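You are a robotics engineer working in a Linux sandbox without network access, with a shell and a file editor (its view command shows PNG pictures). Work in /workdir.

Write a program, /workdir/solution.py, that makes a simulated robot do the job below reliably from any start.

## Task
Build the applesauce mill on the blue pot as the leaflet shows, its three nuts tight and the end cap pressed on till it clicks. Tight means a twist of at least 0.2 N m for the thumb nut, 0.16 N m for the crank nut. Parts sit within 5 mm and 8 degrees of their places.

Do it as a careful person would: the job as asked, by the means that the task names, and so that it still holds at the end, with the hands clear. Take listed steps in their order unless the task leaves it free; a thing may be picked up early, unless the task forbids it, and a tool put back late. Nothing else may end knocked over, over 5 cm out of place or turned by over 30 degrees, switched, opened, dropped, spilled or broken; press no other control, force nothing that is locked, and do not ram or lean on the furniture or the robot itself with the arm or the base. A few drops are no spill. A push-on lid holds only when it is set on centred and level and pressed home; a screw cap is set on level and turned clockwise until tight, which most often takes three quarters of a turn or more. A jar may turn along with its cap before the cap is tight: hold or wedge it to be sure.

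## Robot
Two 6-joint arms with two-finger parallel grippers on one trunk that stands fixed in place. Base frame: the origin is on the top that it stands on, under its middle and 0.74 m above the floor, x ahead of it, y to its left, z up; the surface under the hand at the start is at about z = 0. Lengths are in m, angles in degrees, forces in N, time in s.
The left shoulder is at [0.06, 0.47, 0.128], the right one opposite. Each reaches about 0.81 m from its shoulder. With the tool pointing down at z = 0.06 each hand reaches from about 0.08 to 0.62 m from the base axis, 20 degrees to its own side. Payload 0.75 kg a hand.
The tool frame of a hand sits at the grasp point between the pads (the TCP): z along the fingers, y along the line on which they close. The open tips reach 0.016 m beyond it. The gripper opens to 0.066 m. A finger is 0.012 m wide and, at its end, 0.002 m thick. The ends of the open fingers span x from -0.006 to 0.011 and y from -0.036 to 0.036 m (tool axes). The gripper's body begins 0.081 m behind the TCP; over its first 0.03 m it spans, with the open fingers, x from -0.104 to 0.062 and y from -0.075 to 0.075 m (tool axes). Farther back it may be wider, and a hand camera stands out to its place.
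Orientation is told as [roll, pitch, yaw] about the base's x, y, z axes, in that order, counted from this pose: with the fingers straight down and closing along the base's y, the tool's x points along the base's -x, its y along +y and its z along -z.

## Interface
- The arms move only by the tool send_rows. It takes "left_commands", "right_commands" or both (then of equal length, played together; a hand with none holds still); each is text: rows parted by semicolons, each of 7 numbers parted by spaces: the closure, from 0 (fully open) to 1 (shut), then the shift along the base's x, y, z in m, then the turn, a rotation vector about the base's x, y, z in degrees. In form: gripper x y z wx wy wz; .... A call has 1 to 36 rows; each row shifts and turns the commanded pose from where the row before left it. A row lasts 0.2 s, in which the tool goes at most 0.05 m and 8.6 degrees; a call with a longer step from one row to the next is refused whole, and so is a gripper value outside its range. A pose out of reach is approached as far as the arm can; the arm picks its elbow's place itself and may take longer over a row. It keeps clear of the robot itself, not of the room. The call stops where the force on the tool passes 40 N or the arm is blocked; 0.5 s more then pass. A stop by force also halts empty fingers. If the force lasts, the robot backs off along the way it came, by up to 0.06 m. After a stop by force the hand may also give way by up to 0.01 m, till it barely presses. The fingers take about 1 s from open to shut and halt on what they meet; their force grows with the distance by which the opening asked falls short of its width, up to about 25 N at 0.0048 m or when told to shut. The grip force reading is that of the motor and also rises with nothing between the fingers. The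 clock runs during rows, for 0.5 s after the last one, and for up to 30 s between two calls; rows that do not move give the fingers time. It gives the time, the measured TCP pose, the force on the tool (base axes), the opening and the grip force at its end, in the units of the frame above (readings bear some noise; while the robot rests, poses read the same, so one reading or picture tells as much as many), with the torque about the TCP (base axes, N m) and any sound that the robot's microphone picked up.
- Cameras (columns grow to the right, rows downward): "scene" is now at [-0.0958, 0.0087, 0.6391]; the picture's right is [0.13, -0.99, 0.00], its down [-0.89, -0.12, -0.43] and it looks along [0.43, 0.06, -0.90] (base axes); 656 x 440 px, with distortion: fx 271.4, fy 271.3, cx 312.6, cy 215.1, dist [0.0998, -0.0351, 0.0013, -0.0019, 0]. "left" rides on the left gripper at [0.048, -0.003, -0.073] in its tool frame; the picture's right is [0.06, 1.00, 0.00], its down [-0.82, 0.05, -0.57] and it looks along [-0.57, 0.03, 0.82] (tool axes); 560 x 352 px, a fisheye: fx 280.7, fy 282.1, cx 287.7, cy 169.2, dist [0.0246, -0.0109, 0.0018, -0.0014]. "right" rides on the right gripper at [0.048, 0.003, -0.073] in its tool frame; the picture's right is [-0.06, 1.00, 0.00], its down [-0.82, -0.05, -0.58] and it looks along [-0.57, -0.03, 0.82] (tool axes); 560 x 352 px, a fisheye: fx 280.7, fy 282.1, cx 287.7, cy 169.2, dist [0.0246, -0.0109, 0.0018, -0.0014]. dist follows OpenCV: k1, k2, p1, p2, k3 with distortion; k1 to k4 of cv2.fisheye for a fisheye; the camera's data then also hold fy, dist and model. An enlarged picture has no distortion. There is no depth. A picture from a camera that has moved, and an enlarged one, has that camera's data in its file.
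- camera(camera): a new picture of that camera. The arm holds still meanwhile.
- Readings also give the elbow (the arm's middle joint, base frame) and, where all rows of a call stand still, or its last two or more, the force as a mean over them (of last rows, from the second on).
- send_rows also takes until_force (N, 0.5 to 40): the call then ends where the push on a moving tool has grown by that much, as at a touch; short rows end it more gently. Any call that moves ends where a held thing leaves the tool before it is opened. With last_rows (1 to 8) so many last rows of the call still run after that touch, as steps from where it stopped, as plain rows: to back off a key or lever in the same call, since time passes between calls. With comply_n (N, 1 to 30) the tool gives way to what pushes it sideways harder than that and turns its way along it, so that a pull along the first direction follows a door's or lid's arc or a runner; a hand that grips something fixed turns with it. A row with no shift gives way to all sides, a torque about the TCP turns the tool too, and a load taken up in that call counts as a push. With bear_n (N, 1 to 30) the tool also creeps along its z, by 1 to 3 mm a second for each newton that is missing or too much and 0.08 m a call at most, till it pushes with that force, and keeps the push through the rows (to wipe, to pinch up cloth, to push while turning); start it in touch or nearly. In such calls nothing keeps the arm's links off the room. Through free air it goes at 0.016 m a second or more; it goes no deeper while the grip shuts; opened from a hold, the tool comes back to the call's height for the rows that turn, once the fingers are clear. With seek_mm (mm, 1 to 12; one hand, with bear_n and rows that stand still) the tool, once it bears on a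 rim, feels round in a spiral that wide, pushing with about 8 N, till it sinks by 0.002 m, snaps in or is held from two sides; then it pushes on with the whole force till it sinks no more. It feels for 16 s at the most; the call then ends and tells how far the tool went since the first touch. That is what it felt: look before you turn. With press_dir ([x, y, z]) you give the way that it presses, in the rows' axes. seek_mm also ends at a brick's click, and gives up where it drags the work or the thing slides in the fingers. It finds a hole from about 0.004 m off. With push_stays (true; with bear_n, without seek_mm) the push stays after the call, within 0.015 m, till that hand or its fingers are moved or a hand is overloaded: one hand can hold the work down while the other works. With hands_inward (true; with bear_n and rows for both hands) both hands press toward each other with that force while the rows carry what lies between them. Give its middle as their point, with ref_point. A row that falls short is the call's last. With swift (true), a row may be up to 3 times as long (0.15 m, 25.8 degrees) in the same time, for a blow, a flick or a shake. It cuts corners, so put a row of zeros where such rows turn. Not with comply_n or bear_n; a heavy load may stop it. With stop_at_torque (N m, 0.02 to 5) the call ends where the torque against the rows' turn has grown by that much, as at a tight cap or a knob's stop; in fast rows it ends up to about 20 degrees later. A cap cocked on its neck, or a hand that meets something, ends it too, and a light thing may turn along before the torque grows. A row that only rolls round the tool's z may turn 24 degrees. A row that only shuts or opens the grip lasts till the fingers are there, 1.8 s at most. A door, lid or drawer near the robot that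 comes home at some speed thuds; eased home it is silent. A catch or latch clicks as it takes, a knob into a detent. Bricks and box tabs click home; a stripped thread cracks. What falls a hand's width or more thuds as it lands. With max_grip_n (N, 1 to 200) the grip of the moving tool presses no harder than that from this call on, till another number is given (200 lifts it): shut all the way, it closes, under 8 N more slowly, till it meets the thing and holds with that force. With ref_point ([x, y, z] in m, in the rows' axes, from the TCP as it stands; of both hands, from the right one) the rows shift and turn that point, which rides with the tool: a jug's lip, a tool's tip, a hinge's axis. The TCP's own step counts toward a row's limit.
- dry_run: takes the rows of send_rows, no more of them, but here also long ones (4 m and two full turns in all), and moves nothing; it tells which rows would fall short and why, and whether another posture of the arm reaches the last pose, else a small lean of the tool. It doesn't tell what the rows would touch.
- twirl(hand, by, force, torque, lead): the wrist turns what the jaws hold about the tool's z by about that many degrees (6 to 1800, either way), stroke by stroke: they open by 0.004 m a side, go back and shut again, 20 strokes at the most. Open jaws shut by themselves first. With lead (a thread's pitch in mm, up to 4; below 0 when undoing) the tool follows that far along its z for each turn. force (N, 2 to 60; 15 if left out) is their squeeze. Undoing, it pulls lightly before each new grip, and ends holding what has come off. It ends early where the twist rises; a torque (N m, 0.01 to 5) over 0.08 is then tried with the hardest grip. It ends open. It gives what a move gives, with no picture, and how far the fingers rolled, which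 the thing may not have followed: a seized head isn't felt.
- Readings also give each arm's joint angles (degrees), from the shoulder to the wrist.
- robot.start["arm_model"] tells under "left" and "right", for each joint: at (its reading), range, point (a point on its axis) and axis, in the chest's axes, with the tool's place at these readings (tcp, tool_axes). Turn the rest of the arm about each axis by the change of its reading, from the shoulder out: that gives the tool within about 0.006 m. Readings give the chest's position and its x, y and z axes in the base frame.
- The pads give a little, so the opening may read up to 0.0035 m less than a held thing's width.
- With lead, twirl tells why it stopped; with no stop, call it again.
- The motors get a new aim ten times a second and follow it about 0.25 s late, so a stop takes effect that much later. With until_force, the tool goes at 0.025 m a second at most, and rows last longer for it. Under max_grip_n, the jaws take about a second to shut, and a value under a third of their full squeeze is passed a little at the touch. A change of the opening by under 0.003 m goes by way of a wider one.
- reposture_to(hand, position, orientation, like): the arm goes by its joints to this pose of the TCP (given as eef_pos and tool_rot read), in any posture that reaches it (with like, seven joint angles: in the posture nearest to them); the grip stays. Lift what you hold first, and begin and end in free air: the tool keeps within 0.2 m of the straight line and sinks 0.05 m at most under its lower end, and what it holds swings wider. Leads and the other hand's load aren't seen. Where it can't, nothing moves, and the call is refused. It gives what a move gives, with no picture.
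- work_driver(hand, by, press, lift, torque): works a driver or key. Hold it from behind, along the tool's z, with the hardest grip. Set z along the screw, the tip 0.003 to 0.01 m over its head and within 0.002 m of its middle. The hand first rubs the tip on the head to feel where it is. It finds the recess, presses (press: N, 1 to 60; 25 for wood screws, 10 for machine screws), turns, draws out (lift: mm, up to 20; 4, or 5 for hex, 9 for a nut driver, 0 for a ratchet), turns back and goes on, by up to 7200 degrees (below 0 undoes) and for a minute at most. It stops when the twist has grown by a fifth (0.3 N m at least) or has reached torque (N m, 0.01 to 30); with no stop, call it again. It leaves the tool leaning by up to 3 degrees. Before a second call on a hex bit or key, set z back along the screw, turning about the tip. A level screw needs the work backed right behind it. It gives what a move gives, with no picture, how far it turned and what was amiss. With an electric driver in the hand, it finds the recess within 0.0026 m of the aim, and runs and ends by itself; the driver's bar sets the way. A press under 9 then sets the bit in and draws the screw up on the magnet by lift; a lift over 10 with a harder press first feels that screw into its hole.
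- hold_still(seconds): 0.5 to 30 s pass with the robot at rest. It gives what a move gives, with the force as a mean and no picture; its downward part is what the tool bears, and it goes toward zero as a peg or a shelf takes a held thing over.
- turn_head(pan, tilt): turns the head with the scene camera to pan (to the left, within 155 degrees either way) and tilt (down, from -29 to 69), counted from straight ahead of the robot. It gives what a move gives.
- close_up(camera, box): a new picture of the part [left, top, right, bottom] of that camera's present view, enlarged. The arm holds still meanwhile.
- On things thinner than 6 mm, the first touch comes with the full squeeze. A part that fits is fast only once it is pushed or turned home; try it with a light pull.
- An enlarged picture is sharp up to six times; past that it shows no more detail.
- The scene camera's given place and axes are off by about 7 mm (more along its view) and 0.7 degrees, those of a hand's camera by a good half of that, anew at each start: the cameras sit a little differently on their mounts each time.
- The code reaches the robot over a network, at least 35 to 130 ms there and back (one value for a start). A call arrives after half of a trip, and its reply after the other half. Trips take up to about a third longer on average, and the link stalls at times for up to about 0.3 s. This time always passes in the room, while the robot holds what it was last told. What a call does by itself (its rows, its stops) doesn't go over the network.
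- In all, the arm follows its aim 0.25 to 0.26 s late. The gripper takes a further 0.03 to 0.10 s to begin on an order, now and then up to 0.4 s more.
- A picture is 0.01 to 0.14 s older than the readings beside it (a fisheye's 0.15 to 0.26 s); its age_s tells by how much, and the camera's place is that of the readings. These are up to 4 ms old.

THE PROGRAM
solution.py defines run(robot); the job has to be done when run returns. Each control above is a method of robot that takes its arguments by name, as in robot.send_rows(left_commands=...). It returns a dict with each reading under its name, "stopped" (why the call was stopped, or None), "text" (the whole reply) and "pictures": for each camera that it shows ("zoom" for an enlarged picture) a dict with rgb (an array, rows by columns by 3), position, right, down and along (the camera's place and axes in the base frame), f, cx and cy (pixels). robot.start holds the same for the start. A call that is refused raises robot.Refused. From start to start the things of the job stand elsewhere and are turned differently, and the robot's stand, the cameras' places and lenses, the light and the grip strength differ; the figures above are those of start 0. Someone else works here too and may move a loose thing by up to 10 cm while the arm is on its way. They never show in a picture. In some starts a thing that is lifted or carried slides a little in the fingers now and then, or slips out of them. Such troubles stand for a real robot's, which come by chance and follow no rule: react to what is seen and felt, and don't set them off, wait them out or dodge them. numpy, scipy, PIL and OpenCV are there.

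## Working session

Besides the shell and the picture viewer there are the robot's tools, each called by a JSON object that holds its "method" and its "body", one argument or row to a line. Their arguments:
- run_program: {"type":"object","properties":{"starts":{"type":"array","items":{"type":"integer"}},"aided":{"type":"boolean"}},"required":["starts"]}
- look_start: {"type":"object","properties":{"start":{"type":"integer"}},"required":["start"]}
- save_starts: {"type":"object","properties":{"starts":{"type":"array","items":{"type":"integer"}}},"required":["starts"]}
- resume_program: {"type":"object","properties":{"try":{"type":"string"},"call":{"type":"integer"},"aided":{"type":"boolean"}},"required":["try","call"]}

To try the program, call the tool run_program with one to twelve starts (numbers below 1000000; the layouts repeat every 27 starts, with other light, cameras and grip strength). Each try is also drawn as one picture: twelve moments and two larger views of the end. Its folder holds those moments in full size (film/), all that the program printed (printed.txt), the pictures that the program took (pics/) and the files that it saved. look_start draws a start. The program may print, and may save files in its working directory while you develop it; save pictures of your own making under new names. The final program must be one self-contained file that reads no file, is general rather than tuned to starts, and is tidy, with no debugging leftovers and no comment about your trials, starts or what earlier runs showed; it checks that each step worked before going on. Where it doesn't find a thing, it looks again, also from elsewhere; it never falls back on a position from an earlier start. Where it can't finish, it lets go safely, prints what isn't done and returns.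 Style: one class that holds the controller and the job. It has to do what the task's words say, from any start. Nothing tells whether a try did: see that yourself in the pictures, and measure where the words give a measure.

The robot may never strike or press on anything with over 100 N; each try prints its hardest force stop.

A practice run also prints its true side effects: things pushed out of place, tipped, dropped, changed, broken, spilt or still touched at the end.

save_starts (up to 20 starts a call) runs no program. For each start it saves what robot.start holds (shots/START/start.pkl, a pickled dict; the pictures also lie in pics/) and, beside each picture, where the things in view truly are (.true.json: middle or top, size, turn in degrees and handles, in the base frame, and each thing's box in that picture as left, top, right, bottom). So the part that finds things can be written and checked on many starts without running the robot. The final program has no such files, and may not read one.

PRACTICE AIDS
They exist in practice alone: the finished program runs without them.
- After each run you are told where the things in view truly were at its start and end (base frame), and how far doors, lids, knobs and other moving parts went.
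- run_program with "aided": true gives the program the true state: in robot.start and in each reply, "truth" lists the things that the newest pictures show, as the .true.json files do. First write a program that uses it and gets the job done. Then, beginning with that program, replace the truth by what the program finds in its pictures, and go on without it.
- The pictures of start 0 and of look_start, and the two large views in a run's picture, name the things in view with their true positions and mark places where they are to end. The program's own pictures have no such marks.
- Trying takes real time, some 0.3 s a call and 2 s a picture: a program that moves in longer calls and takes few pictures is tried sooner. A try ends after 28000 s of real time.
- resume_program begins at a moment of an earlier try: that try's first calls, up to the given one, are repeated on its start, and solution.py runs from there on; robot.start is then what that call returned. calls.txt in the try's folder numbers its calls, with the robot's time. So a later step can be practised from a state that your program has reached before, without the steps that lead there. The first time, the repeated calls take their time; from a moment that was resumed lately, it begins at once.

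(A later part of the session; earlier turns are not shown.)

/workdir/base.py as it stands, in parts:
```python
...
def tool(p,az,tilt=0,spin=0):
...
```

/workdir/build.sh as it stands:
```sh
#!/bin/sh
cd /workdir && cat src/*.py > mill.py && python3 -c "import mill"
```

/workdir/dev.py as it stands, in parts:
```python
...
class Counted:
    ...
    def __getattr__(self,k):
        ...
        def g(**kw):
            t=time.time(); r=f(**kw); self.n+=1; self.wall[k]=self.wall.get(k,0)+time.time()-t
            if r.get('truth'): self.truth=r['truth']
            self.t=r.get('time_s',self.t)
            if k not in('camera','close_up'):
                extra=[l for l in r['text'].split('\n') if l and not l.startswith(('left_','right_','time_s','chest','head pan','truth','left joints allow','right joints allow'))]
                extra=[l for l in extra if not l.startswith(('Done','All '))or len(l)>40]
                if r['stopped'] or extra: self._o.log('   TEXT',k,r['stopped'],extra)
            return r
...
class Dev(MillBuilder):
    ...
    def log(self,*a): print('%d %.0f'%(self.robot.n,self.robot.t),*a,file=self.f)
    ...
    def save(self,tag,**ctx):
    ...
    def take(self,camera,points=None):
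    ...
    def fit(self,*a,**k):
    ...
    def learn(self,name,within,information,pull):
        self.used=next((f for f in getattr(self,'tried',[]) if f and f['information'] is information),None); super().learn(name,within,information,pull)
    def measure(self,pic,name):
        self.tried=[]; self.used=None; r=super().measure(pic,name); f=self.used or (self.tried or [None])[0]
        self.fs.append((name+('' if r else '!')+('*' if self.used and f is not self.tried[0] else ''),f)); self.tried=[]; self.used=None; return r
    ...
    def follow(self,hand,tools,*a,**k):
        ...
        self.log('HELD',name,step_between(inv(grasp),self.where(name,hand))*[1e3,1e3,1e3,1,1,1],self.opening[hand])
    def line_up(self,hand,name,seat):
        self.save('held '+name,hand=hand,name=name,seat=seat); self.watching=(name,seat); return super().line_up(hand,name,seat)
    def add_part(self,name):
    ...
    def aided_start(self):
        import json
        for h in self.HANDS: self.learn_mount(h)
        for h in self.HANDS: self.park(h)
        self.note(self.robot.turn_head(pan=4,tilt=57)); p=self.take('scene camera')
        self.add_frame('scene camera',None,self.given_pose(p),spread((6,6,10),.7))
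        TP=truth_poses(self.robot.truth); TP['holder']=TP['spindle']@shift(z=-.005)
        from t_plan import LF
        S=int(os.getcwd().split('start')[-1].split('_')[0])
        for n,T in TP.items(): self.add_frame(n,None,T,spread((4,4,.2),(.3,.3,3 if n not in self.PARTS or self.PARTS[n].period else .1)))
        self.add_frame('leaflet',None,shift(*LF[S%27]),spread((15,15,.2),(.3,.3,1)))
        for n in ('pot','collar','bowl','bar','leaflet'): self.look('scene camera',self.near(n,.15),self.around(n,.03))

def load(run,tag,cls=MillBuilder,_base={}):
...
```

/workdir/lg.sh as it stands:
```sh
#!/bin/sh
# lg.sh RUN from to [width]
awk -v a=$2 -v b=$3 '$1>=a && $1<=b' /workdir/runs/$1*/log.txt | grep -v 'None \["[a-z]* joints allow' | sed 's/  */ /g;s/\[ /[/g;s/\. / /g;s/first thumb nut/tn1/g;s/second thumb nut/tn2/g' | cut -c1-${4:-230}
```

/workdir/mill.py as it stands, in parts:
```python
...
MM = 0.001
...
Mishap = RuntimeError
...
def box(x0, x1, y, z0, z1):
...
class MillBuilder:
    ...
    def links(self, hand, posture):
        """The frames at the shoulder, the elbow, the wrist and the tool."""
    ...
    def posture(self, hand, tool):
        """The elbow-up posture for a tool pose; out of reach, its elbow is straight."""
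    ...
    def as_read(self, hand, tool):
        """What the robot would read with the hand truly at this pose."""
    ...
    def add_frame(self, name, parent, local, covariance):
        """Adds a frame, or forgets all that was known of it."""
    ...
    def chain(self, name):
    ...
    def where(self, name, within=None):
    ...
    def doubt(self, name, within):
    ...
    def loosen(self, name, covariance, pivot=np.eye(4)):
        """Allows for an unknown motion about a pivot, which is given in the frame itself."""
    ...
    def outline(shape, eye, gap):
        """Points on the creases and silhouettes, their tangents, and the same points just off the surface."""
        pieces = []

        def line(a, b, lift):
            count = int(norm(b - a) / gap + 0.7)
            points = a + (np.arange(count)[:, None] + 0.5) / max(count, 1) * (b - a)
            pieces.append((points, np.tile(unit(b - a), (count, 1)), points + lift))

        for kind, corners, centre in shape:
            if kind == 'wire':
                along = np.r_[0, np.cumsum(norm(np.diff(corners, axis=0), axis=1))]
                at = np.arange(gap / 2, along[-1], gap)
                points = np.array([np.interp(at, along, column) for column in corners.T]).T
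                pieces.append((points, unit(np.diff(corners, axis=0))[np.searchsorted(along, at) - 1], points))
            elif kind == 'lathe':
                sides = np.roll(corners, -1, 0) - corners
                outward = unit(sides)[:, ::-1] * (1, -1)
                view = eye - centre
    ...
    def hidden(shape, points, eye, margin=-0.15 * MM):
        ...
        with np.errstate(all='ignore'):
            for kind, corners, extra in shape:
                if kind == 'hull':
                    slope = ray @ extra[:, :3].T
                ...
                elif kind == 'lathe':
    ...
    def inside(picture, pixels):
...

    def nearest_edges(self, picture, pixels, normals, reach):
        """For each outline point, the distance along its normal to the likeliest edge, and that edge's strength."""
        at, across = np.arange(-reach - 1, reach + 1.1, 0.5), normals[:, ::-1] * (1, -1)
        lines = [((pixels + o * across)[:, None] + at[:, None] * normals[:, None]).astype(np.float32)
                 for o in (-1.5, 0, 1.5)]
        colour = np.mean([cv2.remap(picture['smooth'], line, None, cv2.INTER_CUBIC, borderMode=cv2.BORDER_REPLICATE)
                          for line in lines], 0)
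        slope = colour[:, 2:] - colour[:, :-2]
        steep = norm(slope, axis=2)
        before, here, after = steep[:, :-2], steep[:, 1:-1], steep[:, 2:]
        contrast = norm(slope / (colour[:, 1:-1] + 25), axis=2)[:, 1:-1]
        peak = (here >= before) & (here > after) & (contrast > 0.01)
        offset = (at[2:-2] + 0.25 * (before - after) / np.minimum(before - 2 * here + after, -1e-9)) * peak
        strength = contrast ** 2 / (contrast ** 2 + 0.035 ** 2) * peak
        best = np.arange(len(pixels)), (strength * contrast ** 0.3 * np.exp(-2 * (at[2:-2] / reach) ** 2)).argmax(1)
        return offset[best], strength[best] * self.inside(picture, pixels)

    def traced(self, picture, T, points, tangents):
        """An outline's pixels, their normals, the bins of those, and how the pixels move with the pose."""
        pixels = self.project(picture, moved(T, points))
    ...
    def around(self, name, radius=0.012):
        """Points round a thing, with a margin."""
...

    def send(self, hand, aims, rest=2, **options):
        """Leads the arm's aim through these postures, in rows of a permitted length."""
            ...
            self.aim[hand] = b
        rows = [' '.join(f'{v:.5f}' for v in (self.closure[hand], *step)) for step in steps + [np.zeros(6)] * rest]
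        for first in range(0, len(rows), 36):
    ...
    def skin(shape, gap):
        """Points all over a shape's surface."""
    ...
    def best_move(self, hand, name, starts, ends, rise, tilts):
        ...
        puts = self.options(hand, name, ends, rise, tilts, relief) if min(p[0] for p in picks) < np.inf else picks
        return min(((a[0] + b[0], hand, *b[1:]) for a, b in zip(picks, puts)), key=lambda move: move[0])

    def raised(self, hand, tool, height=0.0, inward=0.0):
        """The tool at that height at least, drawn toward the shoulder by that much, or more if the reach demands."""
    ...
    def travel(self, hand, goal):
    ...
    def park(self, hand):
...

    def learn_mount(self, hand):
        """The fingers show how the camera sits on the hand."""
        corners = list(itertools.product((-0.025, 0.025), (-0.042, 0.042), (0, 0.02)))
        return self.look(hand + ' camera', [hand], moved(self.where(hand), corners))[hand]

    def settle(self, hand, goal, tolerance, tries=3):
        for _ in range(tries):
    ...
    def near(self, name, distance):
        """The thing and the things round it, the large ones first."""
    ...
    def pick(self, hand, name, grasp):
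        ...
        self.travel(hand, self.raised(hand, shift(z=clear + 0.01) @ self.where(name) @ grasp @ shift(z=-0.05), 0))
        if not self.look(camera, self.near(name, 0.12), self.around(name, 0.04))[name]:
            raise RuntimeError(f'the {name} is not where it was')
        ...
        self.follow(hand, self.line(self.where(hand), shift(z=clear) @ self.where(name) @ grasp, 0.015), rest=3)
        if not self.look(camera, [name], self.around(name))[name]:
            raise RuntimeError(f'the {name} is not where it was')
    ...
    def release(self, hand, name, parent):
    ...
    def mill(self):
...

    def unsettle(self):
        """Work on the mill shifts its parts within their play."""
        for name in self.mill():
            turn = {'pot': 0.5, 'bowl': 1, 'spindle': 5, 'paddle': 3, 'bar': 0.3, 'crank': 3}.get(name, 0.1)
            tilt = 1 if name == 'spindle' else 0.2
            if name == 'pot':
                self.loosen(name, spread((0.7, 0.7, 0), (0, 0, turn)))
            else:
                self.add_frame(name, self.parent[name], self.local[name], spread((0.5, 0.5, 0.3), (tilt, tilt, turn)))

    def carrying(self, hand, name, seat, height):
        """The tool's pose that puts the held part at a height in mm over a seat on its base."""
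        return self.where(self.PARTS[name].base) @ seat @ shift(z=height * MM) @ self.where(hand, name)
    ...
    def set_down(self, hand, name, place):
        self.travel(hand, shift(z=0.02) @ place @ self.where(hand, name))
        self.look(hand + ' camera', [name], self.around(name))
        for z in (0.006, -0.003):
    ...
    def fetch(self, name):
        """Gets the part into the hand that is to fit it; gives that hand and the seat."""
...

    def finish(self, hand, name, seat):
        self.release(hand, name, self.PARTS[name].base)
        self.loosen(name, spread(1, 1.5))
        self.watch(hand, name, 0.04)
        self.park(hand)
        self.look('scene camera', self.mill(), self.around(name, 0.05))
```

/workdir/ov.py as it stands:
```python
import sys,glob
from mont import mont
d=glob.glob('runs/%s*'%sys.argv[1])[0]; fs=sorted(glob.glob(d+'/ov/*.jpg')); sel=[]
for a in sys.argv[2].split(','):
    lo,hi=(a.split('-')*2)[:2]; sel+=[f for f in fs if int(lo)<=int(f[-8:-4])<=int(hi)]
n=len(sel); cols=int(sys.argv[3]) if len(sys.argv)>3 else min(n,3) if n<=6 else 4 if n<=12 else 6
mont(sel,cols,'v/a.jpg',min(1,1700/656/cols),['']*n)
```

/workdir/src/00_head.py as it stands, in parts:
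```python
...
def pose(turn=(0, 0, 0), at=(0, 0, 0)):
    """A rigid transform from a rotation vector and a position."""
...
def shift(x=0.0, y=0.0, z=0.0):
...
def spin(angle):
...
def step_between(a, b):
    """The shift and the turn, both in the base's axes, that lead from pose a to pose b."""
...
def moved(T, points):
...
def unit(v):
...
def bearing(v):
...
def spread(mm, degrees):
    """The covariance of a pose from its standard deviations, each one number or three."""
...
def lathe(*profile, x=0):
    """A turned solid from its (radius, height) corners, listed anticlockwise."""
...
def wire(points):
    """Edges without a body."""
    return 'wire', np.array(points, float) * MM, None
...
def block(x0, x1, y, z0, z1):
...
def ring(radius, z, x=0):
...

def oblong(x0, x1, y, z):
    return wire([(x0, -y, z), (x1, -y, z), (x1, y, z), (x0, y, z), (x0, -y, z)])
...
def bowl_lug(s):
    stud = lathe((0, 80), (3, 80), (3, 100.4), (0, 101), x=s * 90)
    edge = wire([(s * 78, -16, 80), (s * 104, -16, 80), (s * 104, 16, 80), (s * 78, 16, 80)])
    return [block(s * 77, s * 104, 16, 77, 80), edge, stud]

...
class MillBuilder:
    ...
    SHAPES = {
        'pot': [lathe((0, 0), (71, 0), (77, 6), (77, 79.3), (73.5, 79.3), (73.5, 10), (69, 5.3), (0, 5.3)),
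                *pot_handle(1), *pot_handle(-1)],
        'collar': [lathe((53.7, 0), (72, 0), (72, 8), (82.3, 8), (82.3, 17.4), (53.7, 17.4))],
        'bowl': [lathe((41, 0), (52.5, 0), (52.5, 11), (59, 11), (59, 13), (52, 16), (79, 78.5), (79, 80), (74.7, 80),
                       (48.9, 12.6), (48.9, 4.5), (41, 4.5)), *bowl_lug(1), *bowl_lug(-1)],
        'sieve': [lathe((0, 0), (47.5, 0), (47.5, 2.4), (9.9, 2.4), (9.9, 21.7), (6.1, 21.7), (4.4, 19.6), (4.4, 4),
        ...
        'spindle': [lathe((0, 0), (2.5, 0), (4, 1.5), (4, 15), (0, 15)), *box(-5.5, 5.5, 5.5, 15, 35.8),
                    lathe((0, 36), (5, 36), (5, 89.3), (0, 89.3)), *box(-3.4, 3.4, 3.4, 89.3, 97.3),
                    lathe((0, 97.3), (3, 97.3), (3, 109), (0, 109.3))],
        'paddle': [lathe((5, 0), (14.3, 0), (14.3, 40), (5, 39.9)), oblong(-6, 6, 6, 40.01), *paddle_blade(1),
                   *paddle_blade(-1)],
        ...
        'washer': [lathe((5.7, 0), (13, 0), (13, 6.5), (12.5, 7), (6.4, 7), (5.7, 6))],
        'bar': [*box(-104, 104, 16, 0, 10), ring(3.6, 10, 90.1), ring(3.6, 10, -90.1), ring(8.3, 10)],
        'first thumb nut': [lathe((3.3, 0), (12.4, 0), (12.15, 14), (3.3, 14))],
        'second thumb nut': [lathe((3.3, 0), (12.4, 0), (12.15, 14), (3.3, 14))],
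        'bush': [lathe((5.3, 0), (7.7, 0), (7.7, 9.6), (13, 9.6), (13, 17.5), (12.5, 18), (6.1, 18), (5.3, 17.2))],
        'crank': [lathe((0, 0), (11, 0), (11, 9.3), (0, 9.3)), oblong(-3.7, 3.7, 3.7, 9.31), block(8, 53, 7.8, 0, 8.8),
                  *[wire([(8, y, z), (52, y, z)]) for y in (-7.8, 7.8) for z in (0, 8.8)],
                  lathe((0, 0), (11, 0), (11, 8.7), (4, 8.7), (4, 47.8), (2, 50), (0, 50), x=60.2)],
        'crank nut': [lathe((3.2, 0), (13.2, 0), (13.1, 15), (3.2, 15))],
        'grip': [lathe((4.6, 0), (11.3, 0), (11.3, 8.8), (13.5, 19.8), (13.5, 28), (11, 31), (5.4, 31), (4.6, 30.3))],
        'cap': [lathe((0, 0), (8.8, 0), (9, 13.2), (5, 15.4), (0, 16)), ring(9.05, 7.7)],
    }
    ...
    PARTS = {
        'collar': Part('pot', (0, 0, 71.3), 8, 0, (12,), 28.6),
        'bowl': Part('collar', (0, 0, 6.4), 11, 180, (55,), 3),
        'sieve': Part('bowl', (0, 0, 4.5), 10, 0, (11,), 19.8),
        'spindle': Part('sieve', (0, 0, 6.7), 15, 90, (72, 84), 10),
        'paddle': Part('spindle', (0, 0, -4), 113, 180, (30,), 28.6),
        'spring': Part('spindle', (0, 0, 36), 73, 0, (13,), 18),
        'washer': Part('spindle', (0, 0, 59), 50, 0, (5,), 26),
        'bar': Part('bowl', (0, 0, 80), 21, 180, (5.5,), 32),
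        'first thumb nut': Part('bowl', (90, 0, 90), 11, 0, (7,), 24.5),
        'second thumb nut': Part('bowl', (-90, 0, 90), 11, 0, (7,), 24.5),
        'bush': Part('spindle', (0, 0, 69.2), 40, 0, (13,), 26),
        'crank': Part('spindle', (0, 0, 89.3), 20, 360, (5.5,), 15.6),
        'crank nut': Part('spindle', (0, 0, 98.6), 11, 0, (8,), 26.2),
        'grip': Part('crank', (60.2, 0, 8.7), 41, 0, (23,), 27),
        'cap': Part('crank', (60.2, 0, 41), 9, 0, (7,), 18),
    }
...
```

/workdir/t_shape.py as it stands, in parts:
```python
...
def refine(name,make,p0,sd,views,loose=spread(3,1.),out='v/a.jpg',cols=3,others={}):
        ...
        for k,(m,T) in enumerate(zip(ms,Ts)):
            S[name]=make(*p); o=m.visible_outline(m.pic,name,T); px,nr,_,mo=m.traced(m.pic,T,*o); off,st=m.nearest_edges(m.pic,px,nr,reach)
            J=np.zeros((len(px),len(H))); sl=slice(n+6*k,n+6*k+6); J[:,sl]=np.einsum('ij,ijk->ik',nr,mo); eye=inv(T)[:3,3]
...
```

View /workdir/v/a.jpg

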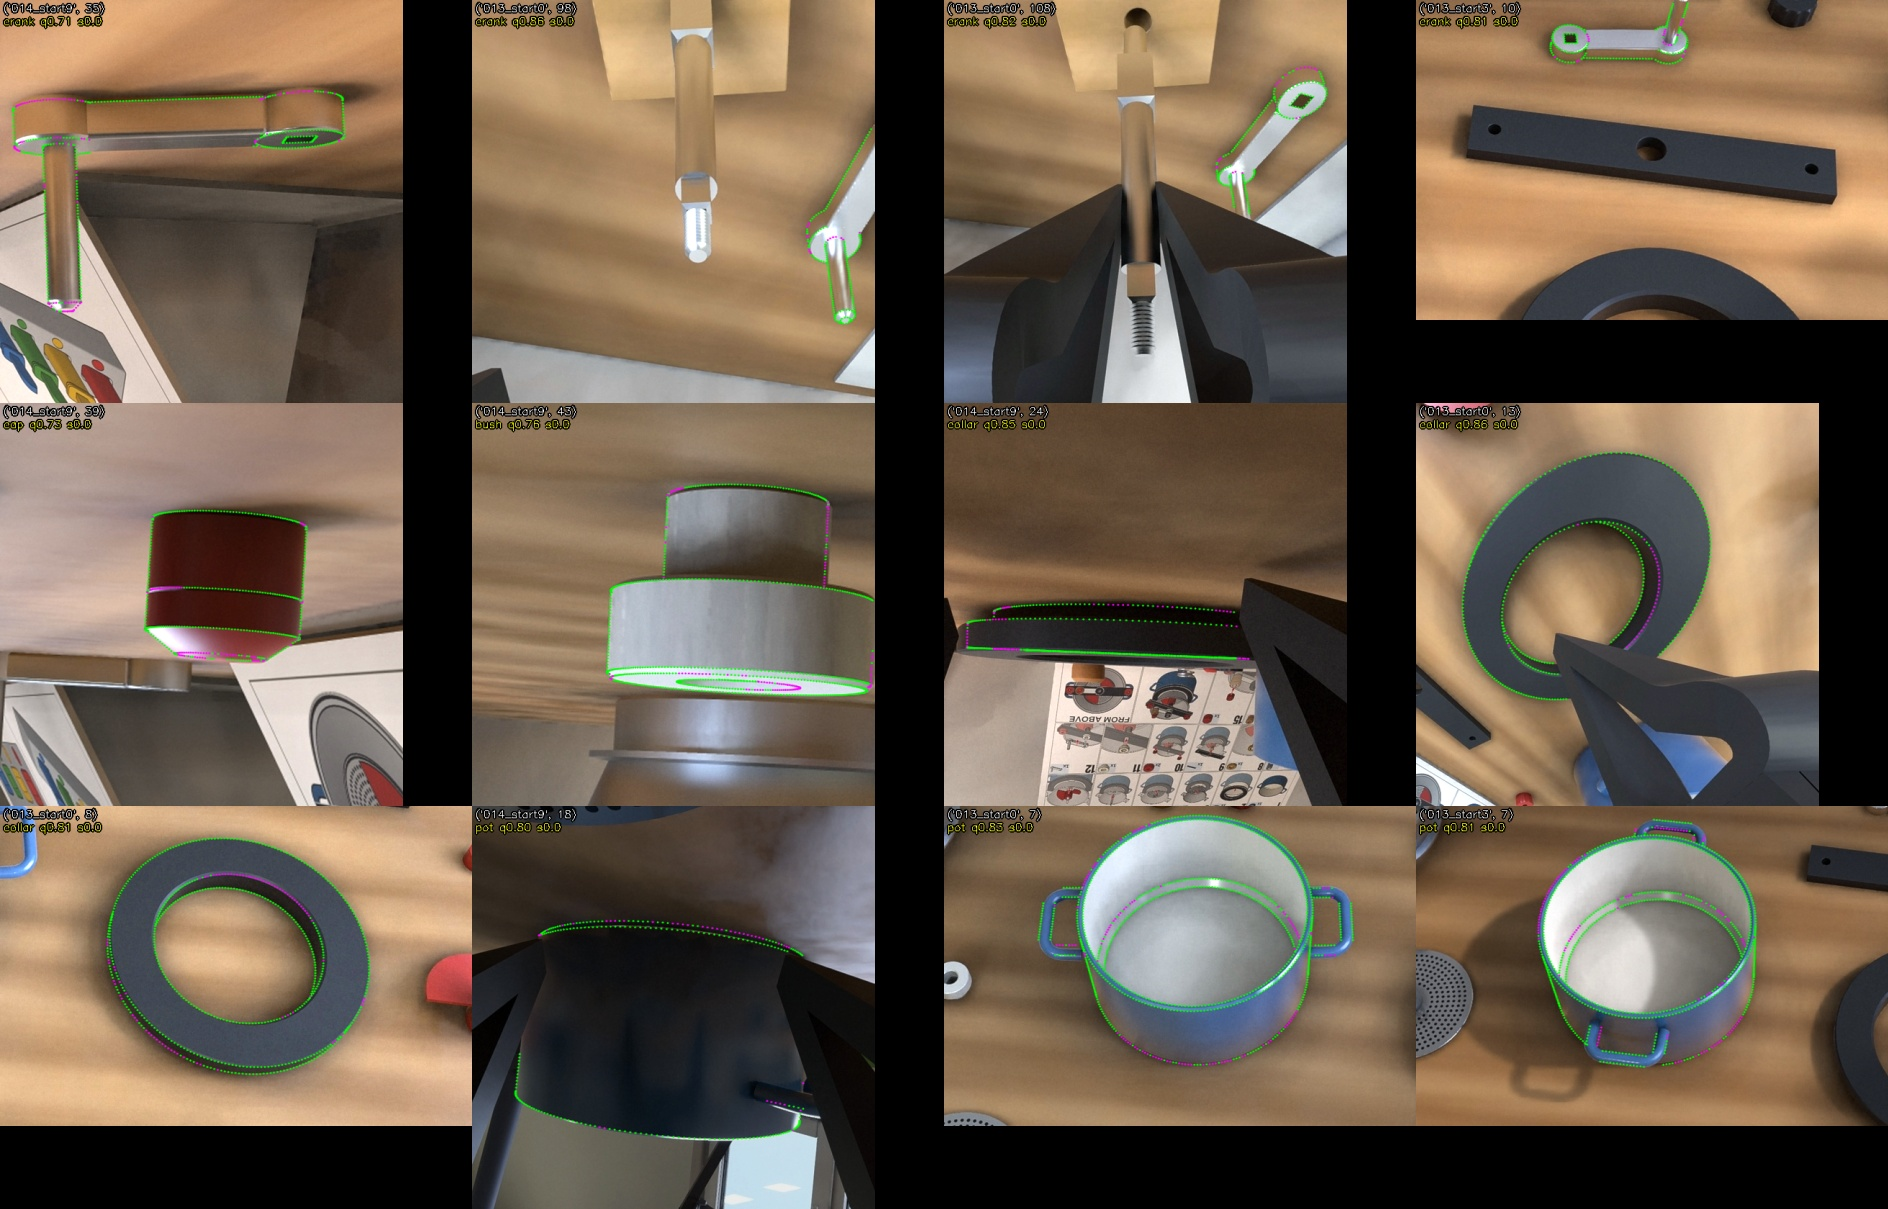

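```bash
cd /workdir && export OMP_NUM_THREADS=1 && python3 - <<'E'
from t_shape import *
import re
d=pickle.load(open('runs/014_start14/dry.pkl','rb')); m=load('014_start14',7)
f=m.finger+(0,.02,0); G=[np.vstack([f,f*(1,-1,1)])]+[m.skin([g],.006) for g in m.GRIPPER]
def desc(T):
    q=m.posture('left',T); s=''
    for P in G:
        Q=moved(T,P); rr=norm(Q[:,:2]-m.shoulder['left'][:2],axis=1); i=(rr+.3*np.minimum(Q[:,2],.08)).argmin(); s+=' (%3.0f %3.0f)'%(rr[i]*1e3,Q[i,2]*1e3)
    return s+' q'+str(q[[1,2,4]].round())
for r,t,a,T,txt,tm in d:
    k=re.search(r'row (\d+)',txt); k=int(k.group(1)) if k else None
    print(r,'%3d %3d'%(t,a),'HIT' if k else 'ok ',desc(T[k or -1]))
E
./lg.sh 013_start3 150 400 330 | grep -B3 -A3 TEXT | head -20
```

```text
0.11   0   0 HIT  (123  13) (108 140) ( 66 121) (102 244) (154 170) q[-20. 148.  51.]
0.11   0  90 HIT  (103 128) ( 80 156) (151 139) (128 272) (134 192) q[-17. 142.  54.]
0.11   0 160 HIT  (107  60) (104 141) (173 127) (101 260) ( 31 180) q[-20. 147.  53.]
0.11 -15   0 HIT  (105   3) (115 100) ( 72 102) (117 132) (162  97) q[ -6. 144.  57.]
0.11  15 160 HIT  (119  14) (120 114) (184  88) (125 145) ( 47 143) q[ -7. 141.  60.]
0.11 -30   0 ok   (104   5) (139  96) ( 98 109) (149 125) (184  80) q[  8. 136.  66.]
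0.11  30 160 HIT  (109   9) (136 105) (191  64) (149 133) ( 72 153) q[  7. 135.  68.]
0.11  45 160 HIT  (100   5) (151  89) (193  36) (170 114) (100 153) q[ 20. 130.  75.]
0.11  30 120 HIT  (109  82) (111 123) (190  82) (148 151) (107 171) q[  3. 134.  69.]
0.14   0   0 ok   (135   1) (120 128) ( 78 109) (114 242) (166 162) q[-14. 148.  46.]
0.14   0  90 HIT  (105  67) ( 82 141) (153 121) (130 254) (137 174) q[-13. 144.  49.]
0.14   0 160 HIT  (109  42) (106 123) (175 109) (103 242) ( 34 154) q[-15. 149.  46.]
0.14 -15   0 ok   (134   3) (145 100) (102 102) (147 132) (192  97) q[ -0. 139.  56.]
0.14  15 160 ok   (130   2) (131 102) (195  76) (136 133) ( 59 131) q[ -2. 140.  56.]
0.14 -30   0 ok   (134   5) (169  96) (128 109) (179 125) (214  80) q[ 13. 130.  67.]
0.14  30 160 ok   (130   3) (156  99) (211  58) (169 127) ( 92 147) q[ 11. 132.  67.]
0.14  45 160 ok   (129   5) (179  89) (222  36) (199 114) (130 153) q[ 23. 124.  77.]
0.14  30 120 HIT  (111  64) (112 105) (192  64) (150 133) (110 153) q[  7. 135.  64.]
0.17   0   0 ok   (165   1) (150 116) (108 109) (144 242) (196 162) q[ -7. 143.  44.]
0.17   0  90 ok   (117  55) ( 94 129) (164 109) (142 191) (148 162) q[ -7. 143.  44.]
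0.17   0 160 ok   (138  42) (134 123) (205  93) (133 242) ( 62 141) q[ -8. 143.  44.]
0.17 -15   0 ok   (164   3) (175 100) (132 102) (177 132) (222  97) q[  5. 133.  57.]
0.17  15 160 ok   (160   2) (159 102) (225  76) (166 133) ( 89 131) q[  4. 134.  56.]
0.17 -30   0 ok   (163   5) (199  96) (158 109) (209 125) (244  80) q[ 17. 124.  69.]
0.17  30 160 ok   (159   3) (184  99) (241  58) (198 127) (122 147) q[ 16. 126.  68.]
0.17  45 160 ok   (159   5) (207  89) (252  36) (228 114) (159 153) q[ 27. 117.  80.]
0.17  30 120 ok   (131  58) (130  99) (211  58) (170 127) (130 147) q[ 11. 132.  63.]
```

```bash
cd /workdir && export OMP_NUM_THREADS=1 && cat > ed.py <<'E'
def sub(f,a,b,n=1):
    f='/workdir/'+(f if f.endswith('.py') else __import__('glob').glob('/workdir/src/%s*.py'%f)[0][9:]); s=open(f).read(); assert s.count(a)>=1 and (n==0 or s.count(a)==n),(f,a,s.count(a)); open(f,'w').write(s.replace(a,b))
def method(f,name,new):
    """replace (or with new='' delete) a method"""
    import re,glob
    f=glob.glob('/workdir/src/%s*.py'%f)[0]; s=open(f).read()
    m=re.search(r'(    @staticmethod\n)?    def %s\(.*?(?=\n    (def |@|# ----)|\Z)'%name,s,re.S); assert m,name
    open(f,'w').write(s[:m.start()]+(new.strip('\n')+'\n' if new else '')+s[m.end()+(0 if new else 1):])
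E
python3 - <<'E'
from ed import *
sub('00',"""def oblong(""",'''def bore(radius, depth, x=0):
    """The edges of a hole through a plate."""
    upper = ring(radius, depth, x)
    return [upper, ('wire', upper[1], (x * MM, radius * MM, depth * MM))]


def oblong(''')
sub('00','''    """Edges without a body."""''','''    """Edges without a body."""''')
sub('00',"stud = lathe((0, 80), (3, 80), (3, 100.4), (0, 101), x=s * 90)","stud = lathe((0, 80), (2.8, 80), (2.8, 100), (2.2, 101), (0, 101), x=s * 90)")
sub('00',"return [block(s * 77, s * 104, 16, 77, 80), edge, stud]","return [block(s * 77, s * 104, 16, 76.5, 80), block(s * 77, s * 81, 16, 79, 80.6), edge, stud]")
sub('00',"lathe((0, 0), (71, 0), (77, 6), (77, 79.3), (73.5, 79.3), (73.5, 10), (69, 5.3), (0, 5.3))","lathe((0, 0), (74, 0), (77, 3.2), (77, 79.7), (73.5, 79.7), (73.5, 10), (69, 5.2), (0, 5.2))")
sub('00',"lathe((53.7, 0), (72, 0), (72, 8), (82.3, 8), (82.3, 17.4), (53.7, 17.4))","lathe((53.7, 0), (71, 0), (71, 6.3), (82.1, 6.3), (82.1, 17.8), (53.7, 17.8))")
sub('00',"""lathe((41, 0), (52.5, 0), (52.5, 11), (59, 11), (59, 13), (52, 16), (79, 78.5), (79, 80), (74.7, 80),
                       (48.9, 12.6), (48.9, 4.5), (41, 4.5))""","""lathe((41.1, 0), (53.4, 0), (53.4, 18), (60, 18), (60, 20.2), (54.8, 20.2), (78, 77), (79.3, 77),
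                       (79.3, 80), (75, 80), (49.3, 13), (49.3, 4), (41.1, 4))""")
sub('00',"(0, 97.3), (3, 97.3), (3, 109), (0, 109.3))]","(0, 97.3), (2.8, 97.3), (2.8, 107.8), (1.9, 109), (0, 109))]")
sub('00',"ring(3.6, 10, 90.1), ring(3.6, 10, -90.1), ring(8.3, 10)]","*bore(3.6, 10, 90), *bore(3.6, 10, -90), *bore(8.3, 10)]")
sub('00',"(7.7, 0), (7.7, 9.6), (13, 9.6), (13, 17.5), (12.5, 18)","(7.9, 0), (7.9, 9.5), (13, 9.5), (13, 17.5), (12.6, 18)")
sub('00',"""lathe((0, 0), (11, 0), (11, 9.3), (0, 9.3)), oblong(-3.7, 3.7, 3.7, 9.31), block(8, 53, 7.8, 0, 8.8),
                  *[wire([(8, y, z), (52, y, z)]) for y in (-7.8, 7.8) for z in (0, 8.8)],
                  lathe((0, 0), (11, 0), (11, 8.7), (4, 8.7), (4, 47.8), (2, 50), (0, 50), x=60.2)]""","""lathe((0, 0), (11, 0), (11, 9.1), (0, 9.1)), oblong(-3.7, 3.7, 3.7, 9.11), block(8, 53, 7.7, 0, 9.2),
                  *[wire([(8, y, z), (52, y, z)]) for y in (-7.7, 7.7) for z in (0, 9.1)],
                  lathe((0, 0), (11, 0), (11, 8.8), (4, 8.8), (4, 47.9), (2, 50), (0, 50), x=60)]""")
sub('00',"lathe((0, 0), (8.8, 0), (9, 13.2), (5, 15.4), (0, 16)), ring(9.05, 7.7)","lathe((0, 0), (9, 0), (9, 12.9), (6, 15.1), (4, 15.8), (0, 16)), ring(9.05, 8.6)")
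sub('00',"(0, 0, 71.3), 8,","(0, 0, 74), 6,")
sub('00',"(0, 0, 6.4), 11,","(0, 0, 0), 18,")
sub('00',"(0, 0, 4.5), 10","(0, 0, 4), 10")
sub('00',"(0, 0, 6.7), 15","(0, 0, 6), 16")
sub('00',"(0, 0, -4), 113","(0, 0, -2), 111")
sub('00',"(0, 0, 36), 73","(0, 0, 38), 71")
sub('00',"(0, 0, 59), 50","(0, 0, 61), 48")
sub('00',"(0, 0, 80), 21,","(0, 0, 80), 39,")
sub('00',"(0, 0, 69.2), 40","(0, 0, 70.5), 39")
sub('00',"(60.2, 0, 8.7), 41","(60, 0, 9), 41")
sub('00',"(60.2, 0, 41), 9","(60, 0, 41), 9")
sub('20',"""                pieces.append((points, unit(np.diff(corners, axis=0))[np.searchsorted(along, at) - 1], points))
            elif kind == 'lathe':""","""                tangents = unit(np.diff(corners, axis=0))[np.searchsorted(along, at) - 1]
                if extra is None:
                    pieces.append((points, tangents, points))
                else:
                    x, radius, depth = extra
                    lower = points - (0, 0, depth)
                    mouth = lower + (eye - lower) * depth / max(eye[2], depth)
                    seen = norm(mouth[:, :2] - (x, 0), axis=1) < radius
                    pieces.append((lower[seen], tangents[seen], mouth[seen]))
            elif kind == 'lathe':
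                centre = extra""")
sub('20',"        for kind, corners, centre in shape:\n            if kind == 'wire'","        for kind, corners, extra in shape:\n            if kind == 'wire'")
method('20','nearest_edges','''
    def nearest_edges(self, picture, pixels, normals, reach):
        """For each outline point, the distance along its normal to the likeliest edge, and that edge's strength."""
        at, along = np.arange(-reach - 1, reach + 1.1, 0.5), normals[:, ::-1] * (1, -1)
        lines = [((pixels + o * along)[:, None] + at[:, None] * normals[:, None]).astype(np.float32) for o in (-2, 0, 2)]
        colours = [cv2.remap(picture['smooth'], line, None, cv2.INTER_CUBIC, borderMode=cv2.BORDER_REPLICATE)
                   for line in lines]
        colour = np.mean(colours, 0)
        slope = colour[:, 2:] - colour[:, :-2]
        steep = norm(slope, axis=2)
        before, here, after = steep[:, :-2], steep[:, 1:-1], steep[:, 2:]
        askew = norm(np.diff(colours, axis=0), axis=3).mean(0)[:, 2:-2] / (here + 1e-6)
        contrast = norm(slope / (colour[:, 1:-1] + 25), axis=2)[:, 1:-1]
        peak = (here >= before) & (here > after) & (contrast > 0.01)
        offset = (at[2:-2] + 0.25 * (before - after) / np.minimum(before - 2 * here + after, -1e-9)) * peak
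        strength = contrast ** 2 / (contrast ** 2 + 0.035 ** 2) * peak / (1 + askew ** 4)
        best = np.arange(len(pixels)), (strength * contrast ** 0.3 * np.exp(-2 * (at[2:-2] / reach) ** 2)).argmax(1)
        return offset[best], strength[best] * self.inside(picture, pixels)
''')
E
./build.sh; cat > t_q.py <<'E'
from dev import *
# quality of true fits against fits at wrong places
for run,n,names in (('013_start0',13,['collar']),('013_start0',38,['bowl']),('013_start0',68,['sieve']),('013_start0',98,['spindle','crank']),('013_start0',129,['paddle']),('013_start0',193,['spring','crank nut']),('013_start0',195,['spring']),('013_start0',204,['spring']),('013_start0',225,['spring']),('013_start0',245,['bowl','sieve','spindle','paddle','spring']),('013_start0',248,['bowl','sieve','spindle','paddle','spring']),('013_start0',250,['washer','second thumb nut']),('013_start0',303,['bar']),('013_start0',10,['bar','crank','spindle','holder'])):
    m=load(run,n); c=m.pic['camera']
    for name in names:
        T=m.where(name,c); C=m.doubt(name,c)+spread(1.5,1); f=m.fit(m.pic,name,T,C)
        w=[m.fit(m.pic,name,T@spin(a)@shift(.022)@spin(-a),C) for a in range(0,360,60)]
        print(n,name,'%.2f'%f['quality'],len(f['pixels']),'wrong',np.array([x['quality'] for x in w if x]))
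E
python3 t_q.py
```

```text
13 collar 0.86 375 wrong [0.85 0.86 0.86 0.85 0.85 0.85]
38 bowl 0.76 594 wrong [0.76 0.75 0.76 0.76 0.75 0.75]
68 sieve 0.88 390 wrong [0.88 0.88 0.88 0.88 0.88 0.88]
98 spindle 0.69 324 wrong [0.04 0.31 0.36 0.11 0.3  0.18]
98 crank 0.81 239 wrong [0.28 0.28 0.3  0.39 0.44 0.12]
129 paddle 0.71 448 wrong [0.72 0.72 0.71 0.69 0.71 0.72]
193 spring 0.67 212 wrong [0.79 0.74 0.16 0.72 0.11 0.08]
193 crank nut 0.70 67 wrong [0.71 0.34 0.32 0.32 0.65]
195 spring 0.49 482 wrong [0.07 0.03 0.13 0.04 0.05 0.21]
204 spring 0.53 362 wrong [0.1  0.14 0.07 0.06]
225 spring 0.61 368 wrong [0.16 0.09 0.29 0.24]
245 bowl 0.96 109 wrong [0.17 0.34 0.18 0.18 0.19]
245 sieve 0.89 166 wrong [0.17 0.2  0.18 0.18 0.19 0.18]
245 spindle 0.64 224 wrong [0.26 0.2  0.3  0.23 0.19 0.16]
245 paddle 0.69 348 wrong [0.19 0.23 0.17 0.16 0.13 0.21]
245 spring 0.92 128 wrong [0.3  0.15 0.27 0.2  0.42 0.23]
248 bowl 0.79 859 wrong [0.13 0.12 0.1  0.18 0.11 0.1 ]
248 sieve 0.61 73 wrong [0.14 0.22 0.3  0.11 0.18 0.19]
248 spindle 0.52 142 wrong [0.12 0.18 0.12 0.14 0.27 0.12]
248 paddle 0.73 285 wrong [0.1  0.1  0.14 0.13 0.12 0.14]
248 spring 0.72 74 wrong [0.17 0.21 0.23 0.19 0.26 0.33]
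250 washer 0.84 388 wrong [0.83 0.21 0.22 0.08 0.1  0.07]
250 second thumb nut 0.73 80 wrong [0.28 0.73 0.24 0.17]
303 bar 0.89 412 wrong [0.6  0.4  0.36 0.61 0.1  0.1 ]
10 bar 0.94 491 wrong [0.94 0.94 0.94 0.72 0.94 0.94]
10 crank 0.66 43 wrong [0.84 0.62 0.65 0.27 0.61 0.66]
10 spindle 0.49 53 wrong [0.53 0.53 0.53 0.3  0.2  0.49]
10 holder 0.84 160 wrong [0.85 0.85 0.85 0.42 0.85 0.84]
```

```bash
cd /workdir && python3 ov.py 013_start0 164,185,229,242,245,263 3
```

```text
(no output)
```

View /workdir/v/a.jpg

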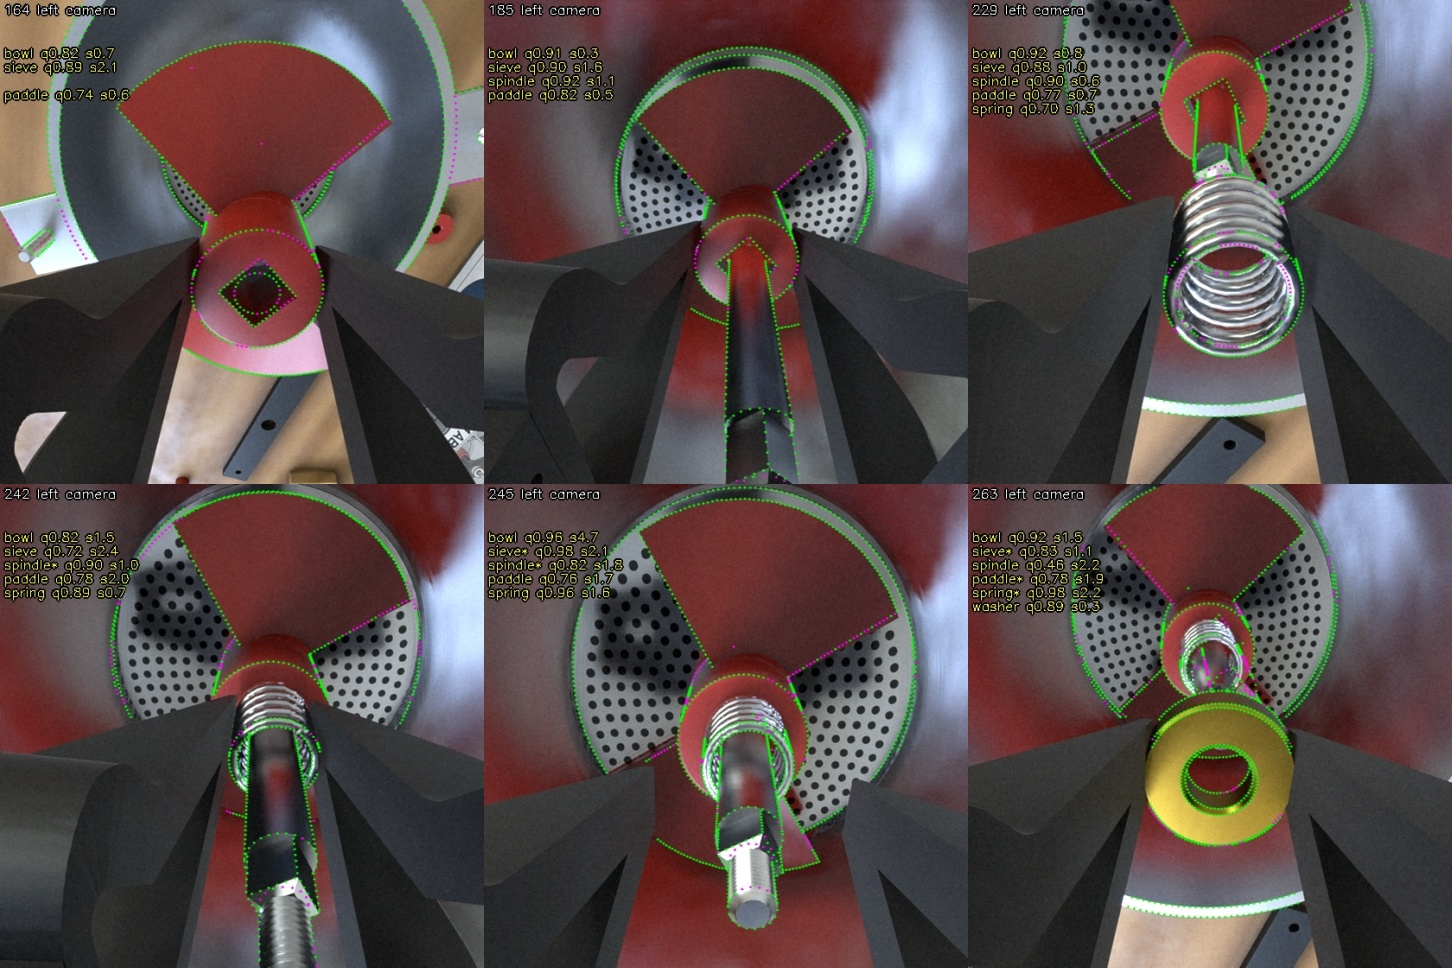

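```bash
cd /workdir && export OMP_NUM_THREADS=1 && python3 - <<'E'
from ed import *
sub('00',"*box(-3.4, 3.4, 3.4, 89.3, 97.3)","*box(-3.4, 3.4, 3.4, 89.3, 96.3)")
sub('00',"lathe((5, 0), (14.3, 0), (14.3, 40), (5, 39.9))","lathe((0, 0), (14.3, 0), (14.3, 39.9), (0, 39.9))")
method('20','measure','''
    def measure(self, picture, name, roomy=False):
        """Fits a known thing and, if it is there, learns from that. Tells whether it is, or None if it can't be seen."""
        camera = picture['camera']
        expected, doubt = self.where(name, camera), self.doubt(name, camera)
        found = self.fit(picture, name, expected, doubt)
        if found is None:
            return None
        if roomy and found['quality'] < 0.85:
            leeway = self.leeway(name)
            shifted = self.fit(picture, name, expected, doubt + leeway)
            if shifted and shifted['quality'] > max(found['quality'] + 0.1, 0.5):
                self.loosen(name, leeway)
                found = shifted
        there = found['quality'] > 0.42 and found['surprise'] < 6
        if there:
            self.learn(name, camera, found['information'], found['pull'])
        return there
''')
method('20','look','''
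    def look(self, camera, name, margin=0.012, landmarks=()):
        """Takes a picture of a thing and measures the landmarks and the thing in it. Tells which of them are there."""
        picture = self.take(camera, self.around(name, margin))
        names = [n for n in landmarks if n != name] + [name]
        return {n: picture and self.measure(picture, n, roomy=n == name) for n in names}
''')
method('60','learn_mount','''
    def learn_mount(self, hand):
        """The fingers show how the camera sits on the hand."""
        corners = list(itertools.product((-0.025, 0.025), (-0.042, 0.042), (0, 0.02)))
        return self.measure(self.take(hand + ' camera', moved(self.where(hand), corners)), hand)
''')
sub('60',"self.look(camera, self.near(name, 0.12), self.around(name, 0.04))","self.look(camera, name, 0.04, self.near(name, 0.12))")
sub('60',"self.look(camera, [name], self.around(name))","self.look(camera, name)",0)
sub('60',"self.look(hand + ' camera', [name], self.around(name))","self.look(hand + ' camera', name)",0)
method('60','unsettle','''
    def unsettle(self):
        """Work on the mill shifts its parts within their play."""
        self.loosen('pot', spread((1, 1, 0), (0, 0, 0.5)))
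        for name in self.mill()[1:]:
            part, T = self.PARTS[name], self.local[name]
            play = {'collar': 1, 'sieve': 0.7, 'spring': 1.2}.get(name, 0.3)
            turn = {'bowl': 1, 'spindle': 5, 'paddle': 2.5, 'bar': 0.3, 'crank': 2.5}.get(name, 0.1)
            at = np.multiply(part.seat, MM) + T[:3, 3] * (1, 1, 0) * (name in ('collar', 'sieve'))
            tilt = {'spindle': 0.4, 'washer': 2, 'crank': 1.5}.get(name, 0.2)
            self.add_frame(name, part.base, pose((0, 0, bearing(T[:, 0])), at), spread((play, play, 0.3), (tilt, tilt, turn)))
''')
method('60','watch','''
    def landmarks(self):
        """The parts of the mill whose edges are plain enough to steer by, the large ones first."""
        names = set(self.mill()) - {'spring', 'sieve' if 'paddle' in self.mill() else None}
        return sorted(names, key=lambda n: -len(self.skins[n]))

    def watch(self, hand, name, margin):
        if self.parent[name] == hand:
            self.loosen(name, self.leeway(name) * 0.003)
        return self.look(hand + ' camera', name, margin, self.landmarks())
''')
method('60','line_up','''
    def sight(self, hand, name, seat):
        """Holds the part over its place and looks at both. Over a pin, it is held aside so as not to hide that."""
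        entry, aside = self.PARTS[name].entry, np.eye(4)
        if name not in ('collar', 'bowl', 'sieve', 'spindle', 'bar'):
            aside = shift(*self.carrying(hand, name, seat, 0)[:2, 0] * -0.02)
        self.travel(hand, self.raised(hand, aside @ self.carrying(hand, name, seat, entry + 25)))
        self.watch(hand, name, 0.07)
        self.follow(hand, self.line(self.where(hand), self.raised(hand, aside @ self.carrying(hand, name, seat, entry + 12)), 0.008))
        self.watch(hand, name, 0.03)

    def line_up(self, hand, name, seat, height):
        """Brings the part exactly over its seat, just above a height."""
        for above in (7, 5, 3.5, 2.5, 2, 2):
            self.follow(hand, self.line(self.where(hand), self.carrying(hand, name, seat, height + above), 0.008), rest=1)
            offset = self.offset(name, seat)
            if above < 6 and norm(offset[:2]) + abs(offset[5]) * (name == 'bar') < 0.6:
                break
''')
method('60','sink','''
    def sink(self, hand, name, seat, end):
        """Lowers the part toward a height over its seat, till it is there or sinks no more."""
        for stride in itertools.chain((5, 5), itertools.repeat(9)):
            height = self.offset(name, seat)[2]
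            goal = max(height - stride, end - 3)
            self.follow(hand, self.line(self.where(hand), self.carrying(hand, name, seat, goal), 0.0046), False, rest=1)
            now = self.offset(name, seat)[2]
            if now < end + 0.7 or now > height - 1.5:
                return
''')
method('60','insert','''
    def insert(self, hand, name, seat, end=0.0):
        """Lowers the held part onto its seat. Where it catches, it is lifted and tried again a little aside."""
        entry = height = self.PARTS[name].entry
        for attempt in range(12):
            if attempt % 3 == 0 and height > entry - 3:
                self.sight(hand, name, seat)
            size = min(attempt // 2, 3)
            turn = size * (-1) ** attempt * (0.3 if name == 'bar' else 3)
            nudged = seat @ spin(137 * attempt) @ shift(0.6 * size * MM) @ spin(turn - 137 * attempt)
            self.line_up(hand, name, nudged, height)
            self.sink(hand, name, nudged, end)
            self.unsettle()
            self.watch(hand, name, 0.04)
            height = self.offset(name, seat)[2]
            if height < end + 2:
                return
            self.follow(hand, self.line(self.where(hand), self.carrying(hand, name, seat, height + 8), 0.004), rest=1)
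        raise Mishap(f'the {name} does not go onto its seat')
''')
method('60','finish','''
    def finish(self, hand, name, seat):
        self.release(hand, name, self.PARTS[name].base)
        self.loosen(name, spread(1, 1.5))
        self.watch(hand, name, 0.04)
        self.park(hand)
        self.look('scene camera', name, 0.05, self.landmarks())
        self.unsettle()
''')
sub('dev.py',"def measure(self,pic,name):","def measure(self,pic,name,**k):")
sub('dev.py',"super().measure(pic,name)","super().measure(pic,name,**k)")
sub('dev.py',"""    def line_up(self,hand,name,seat):
        self.save('held '+name,hand=hand,name=name,seat=seat); self.watching=(name,seat); return super().line_up(hand,name,seat)""","""    def insert(self,hand,name,seat,*a):
        self.save('held '+name,hand=hand,name=name,seat=seat); self.watching=(name,seat); return super().insert(hand,name,seat,*a)
    def line_up(self,*a):
        self.log('LINE',a[1],round(a[3],1)); return super().line_up(*a)""")
sub('dev.py',"self.look('scene camera',self.near(n,.15),self.around(n,.03))","self.look('scene camera',n,.03,self.near(n,.15))")
sub('dev.py',"spread((15,15,.2),(.3,.3,1))","spread((15,15,1),(.5,1,1))")
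# keep away from the arm's own base
sub('40',"""        return min(((a[0] + b[0], hand, *b[1:]) for a, b in zip(picks, puts)), key=lambda move: move[0])
""","""        for (cost, grasp, start), (more, _, end) in sorted(zip(picks, puts), key=lambda pair: pair[0][0] + pair[1][0]):
            if cost + more == np.inf or self.clears_base(hand, start @ grasp):
                return cost + more, hand, grasp, end
        return np.inf, hand, None, None

    def clears_base(self, hand, tool):
        \"\"\"Whether the robot lets the hand go to this pose, if that is close to the arm's own base.\"\"\"
        outward = (tool[:3, 3] - self.shoulder[hand])[:2]
        if norm(outward) > 0.2:
            return True
        read = self.as_read(hand, tool)
        above = self.posture(hand, shift(*0.08 * unit(outward), 0.08) @ read)
        tools = [self.links(hand, posture)[3] for posture in np.linspace(self.aim[hand], above, 8)]
        tools += [shift(*-0.004 * unit(outward), z) @ read for z in (0.03, 0.015, 0)]
        rows = [self.row(1 - 0.045 / self.WIDEST, step_between(*pair)) for pair in zip(tools, tools[1:])]
        return 'fall short' not in self.robot.dry_run(**{hand + '_commands': ';'.join(rows)})['text']
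""")
sub('30',"""rows = [' '.join(f'{v:.5f}' for v in (self.closure[hand], *step)) for step""","""rows = [self.row(self.closure[hand], step) for step""")
sub('30',"""    def send(""","""    @staticmethod
    def row(closure, step):
        return ' '.join(f'{v:.5f}' for v in (closure, *step))

    def send(""")
sub('dev.py',"('camera','close_up')","('camera','close_up','dry_run')")
E
./build.sh; cat > solution.py <<'E'
import sys; sys.path.insert(0,'/workdir')
from dev import *
def run(robot):
    m=Dev(robot); m.aided_start()
    for n in list(m.PARTS)[:8]: m.add_part(n)
    n='first thumb nut'; m.save('before '+n); hand,seat=m.fetch(n); m.watching=(n,seat)
    m.sight(hand,n,seat); m.save('over '+n,hand=hand,name=n,seat=seat)
E
```

```text
(no output)
```

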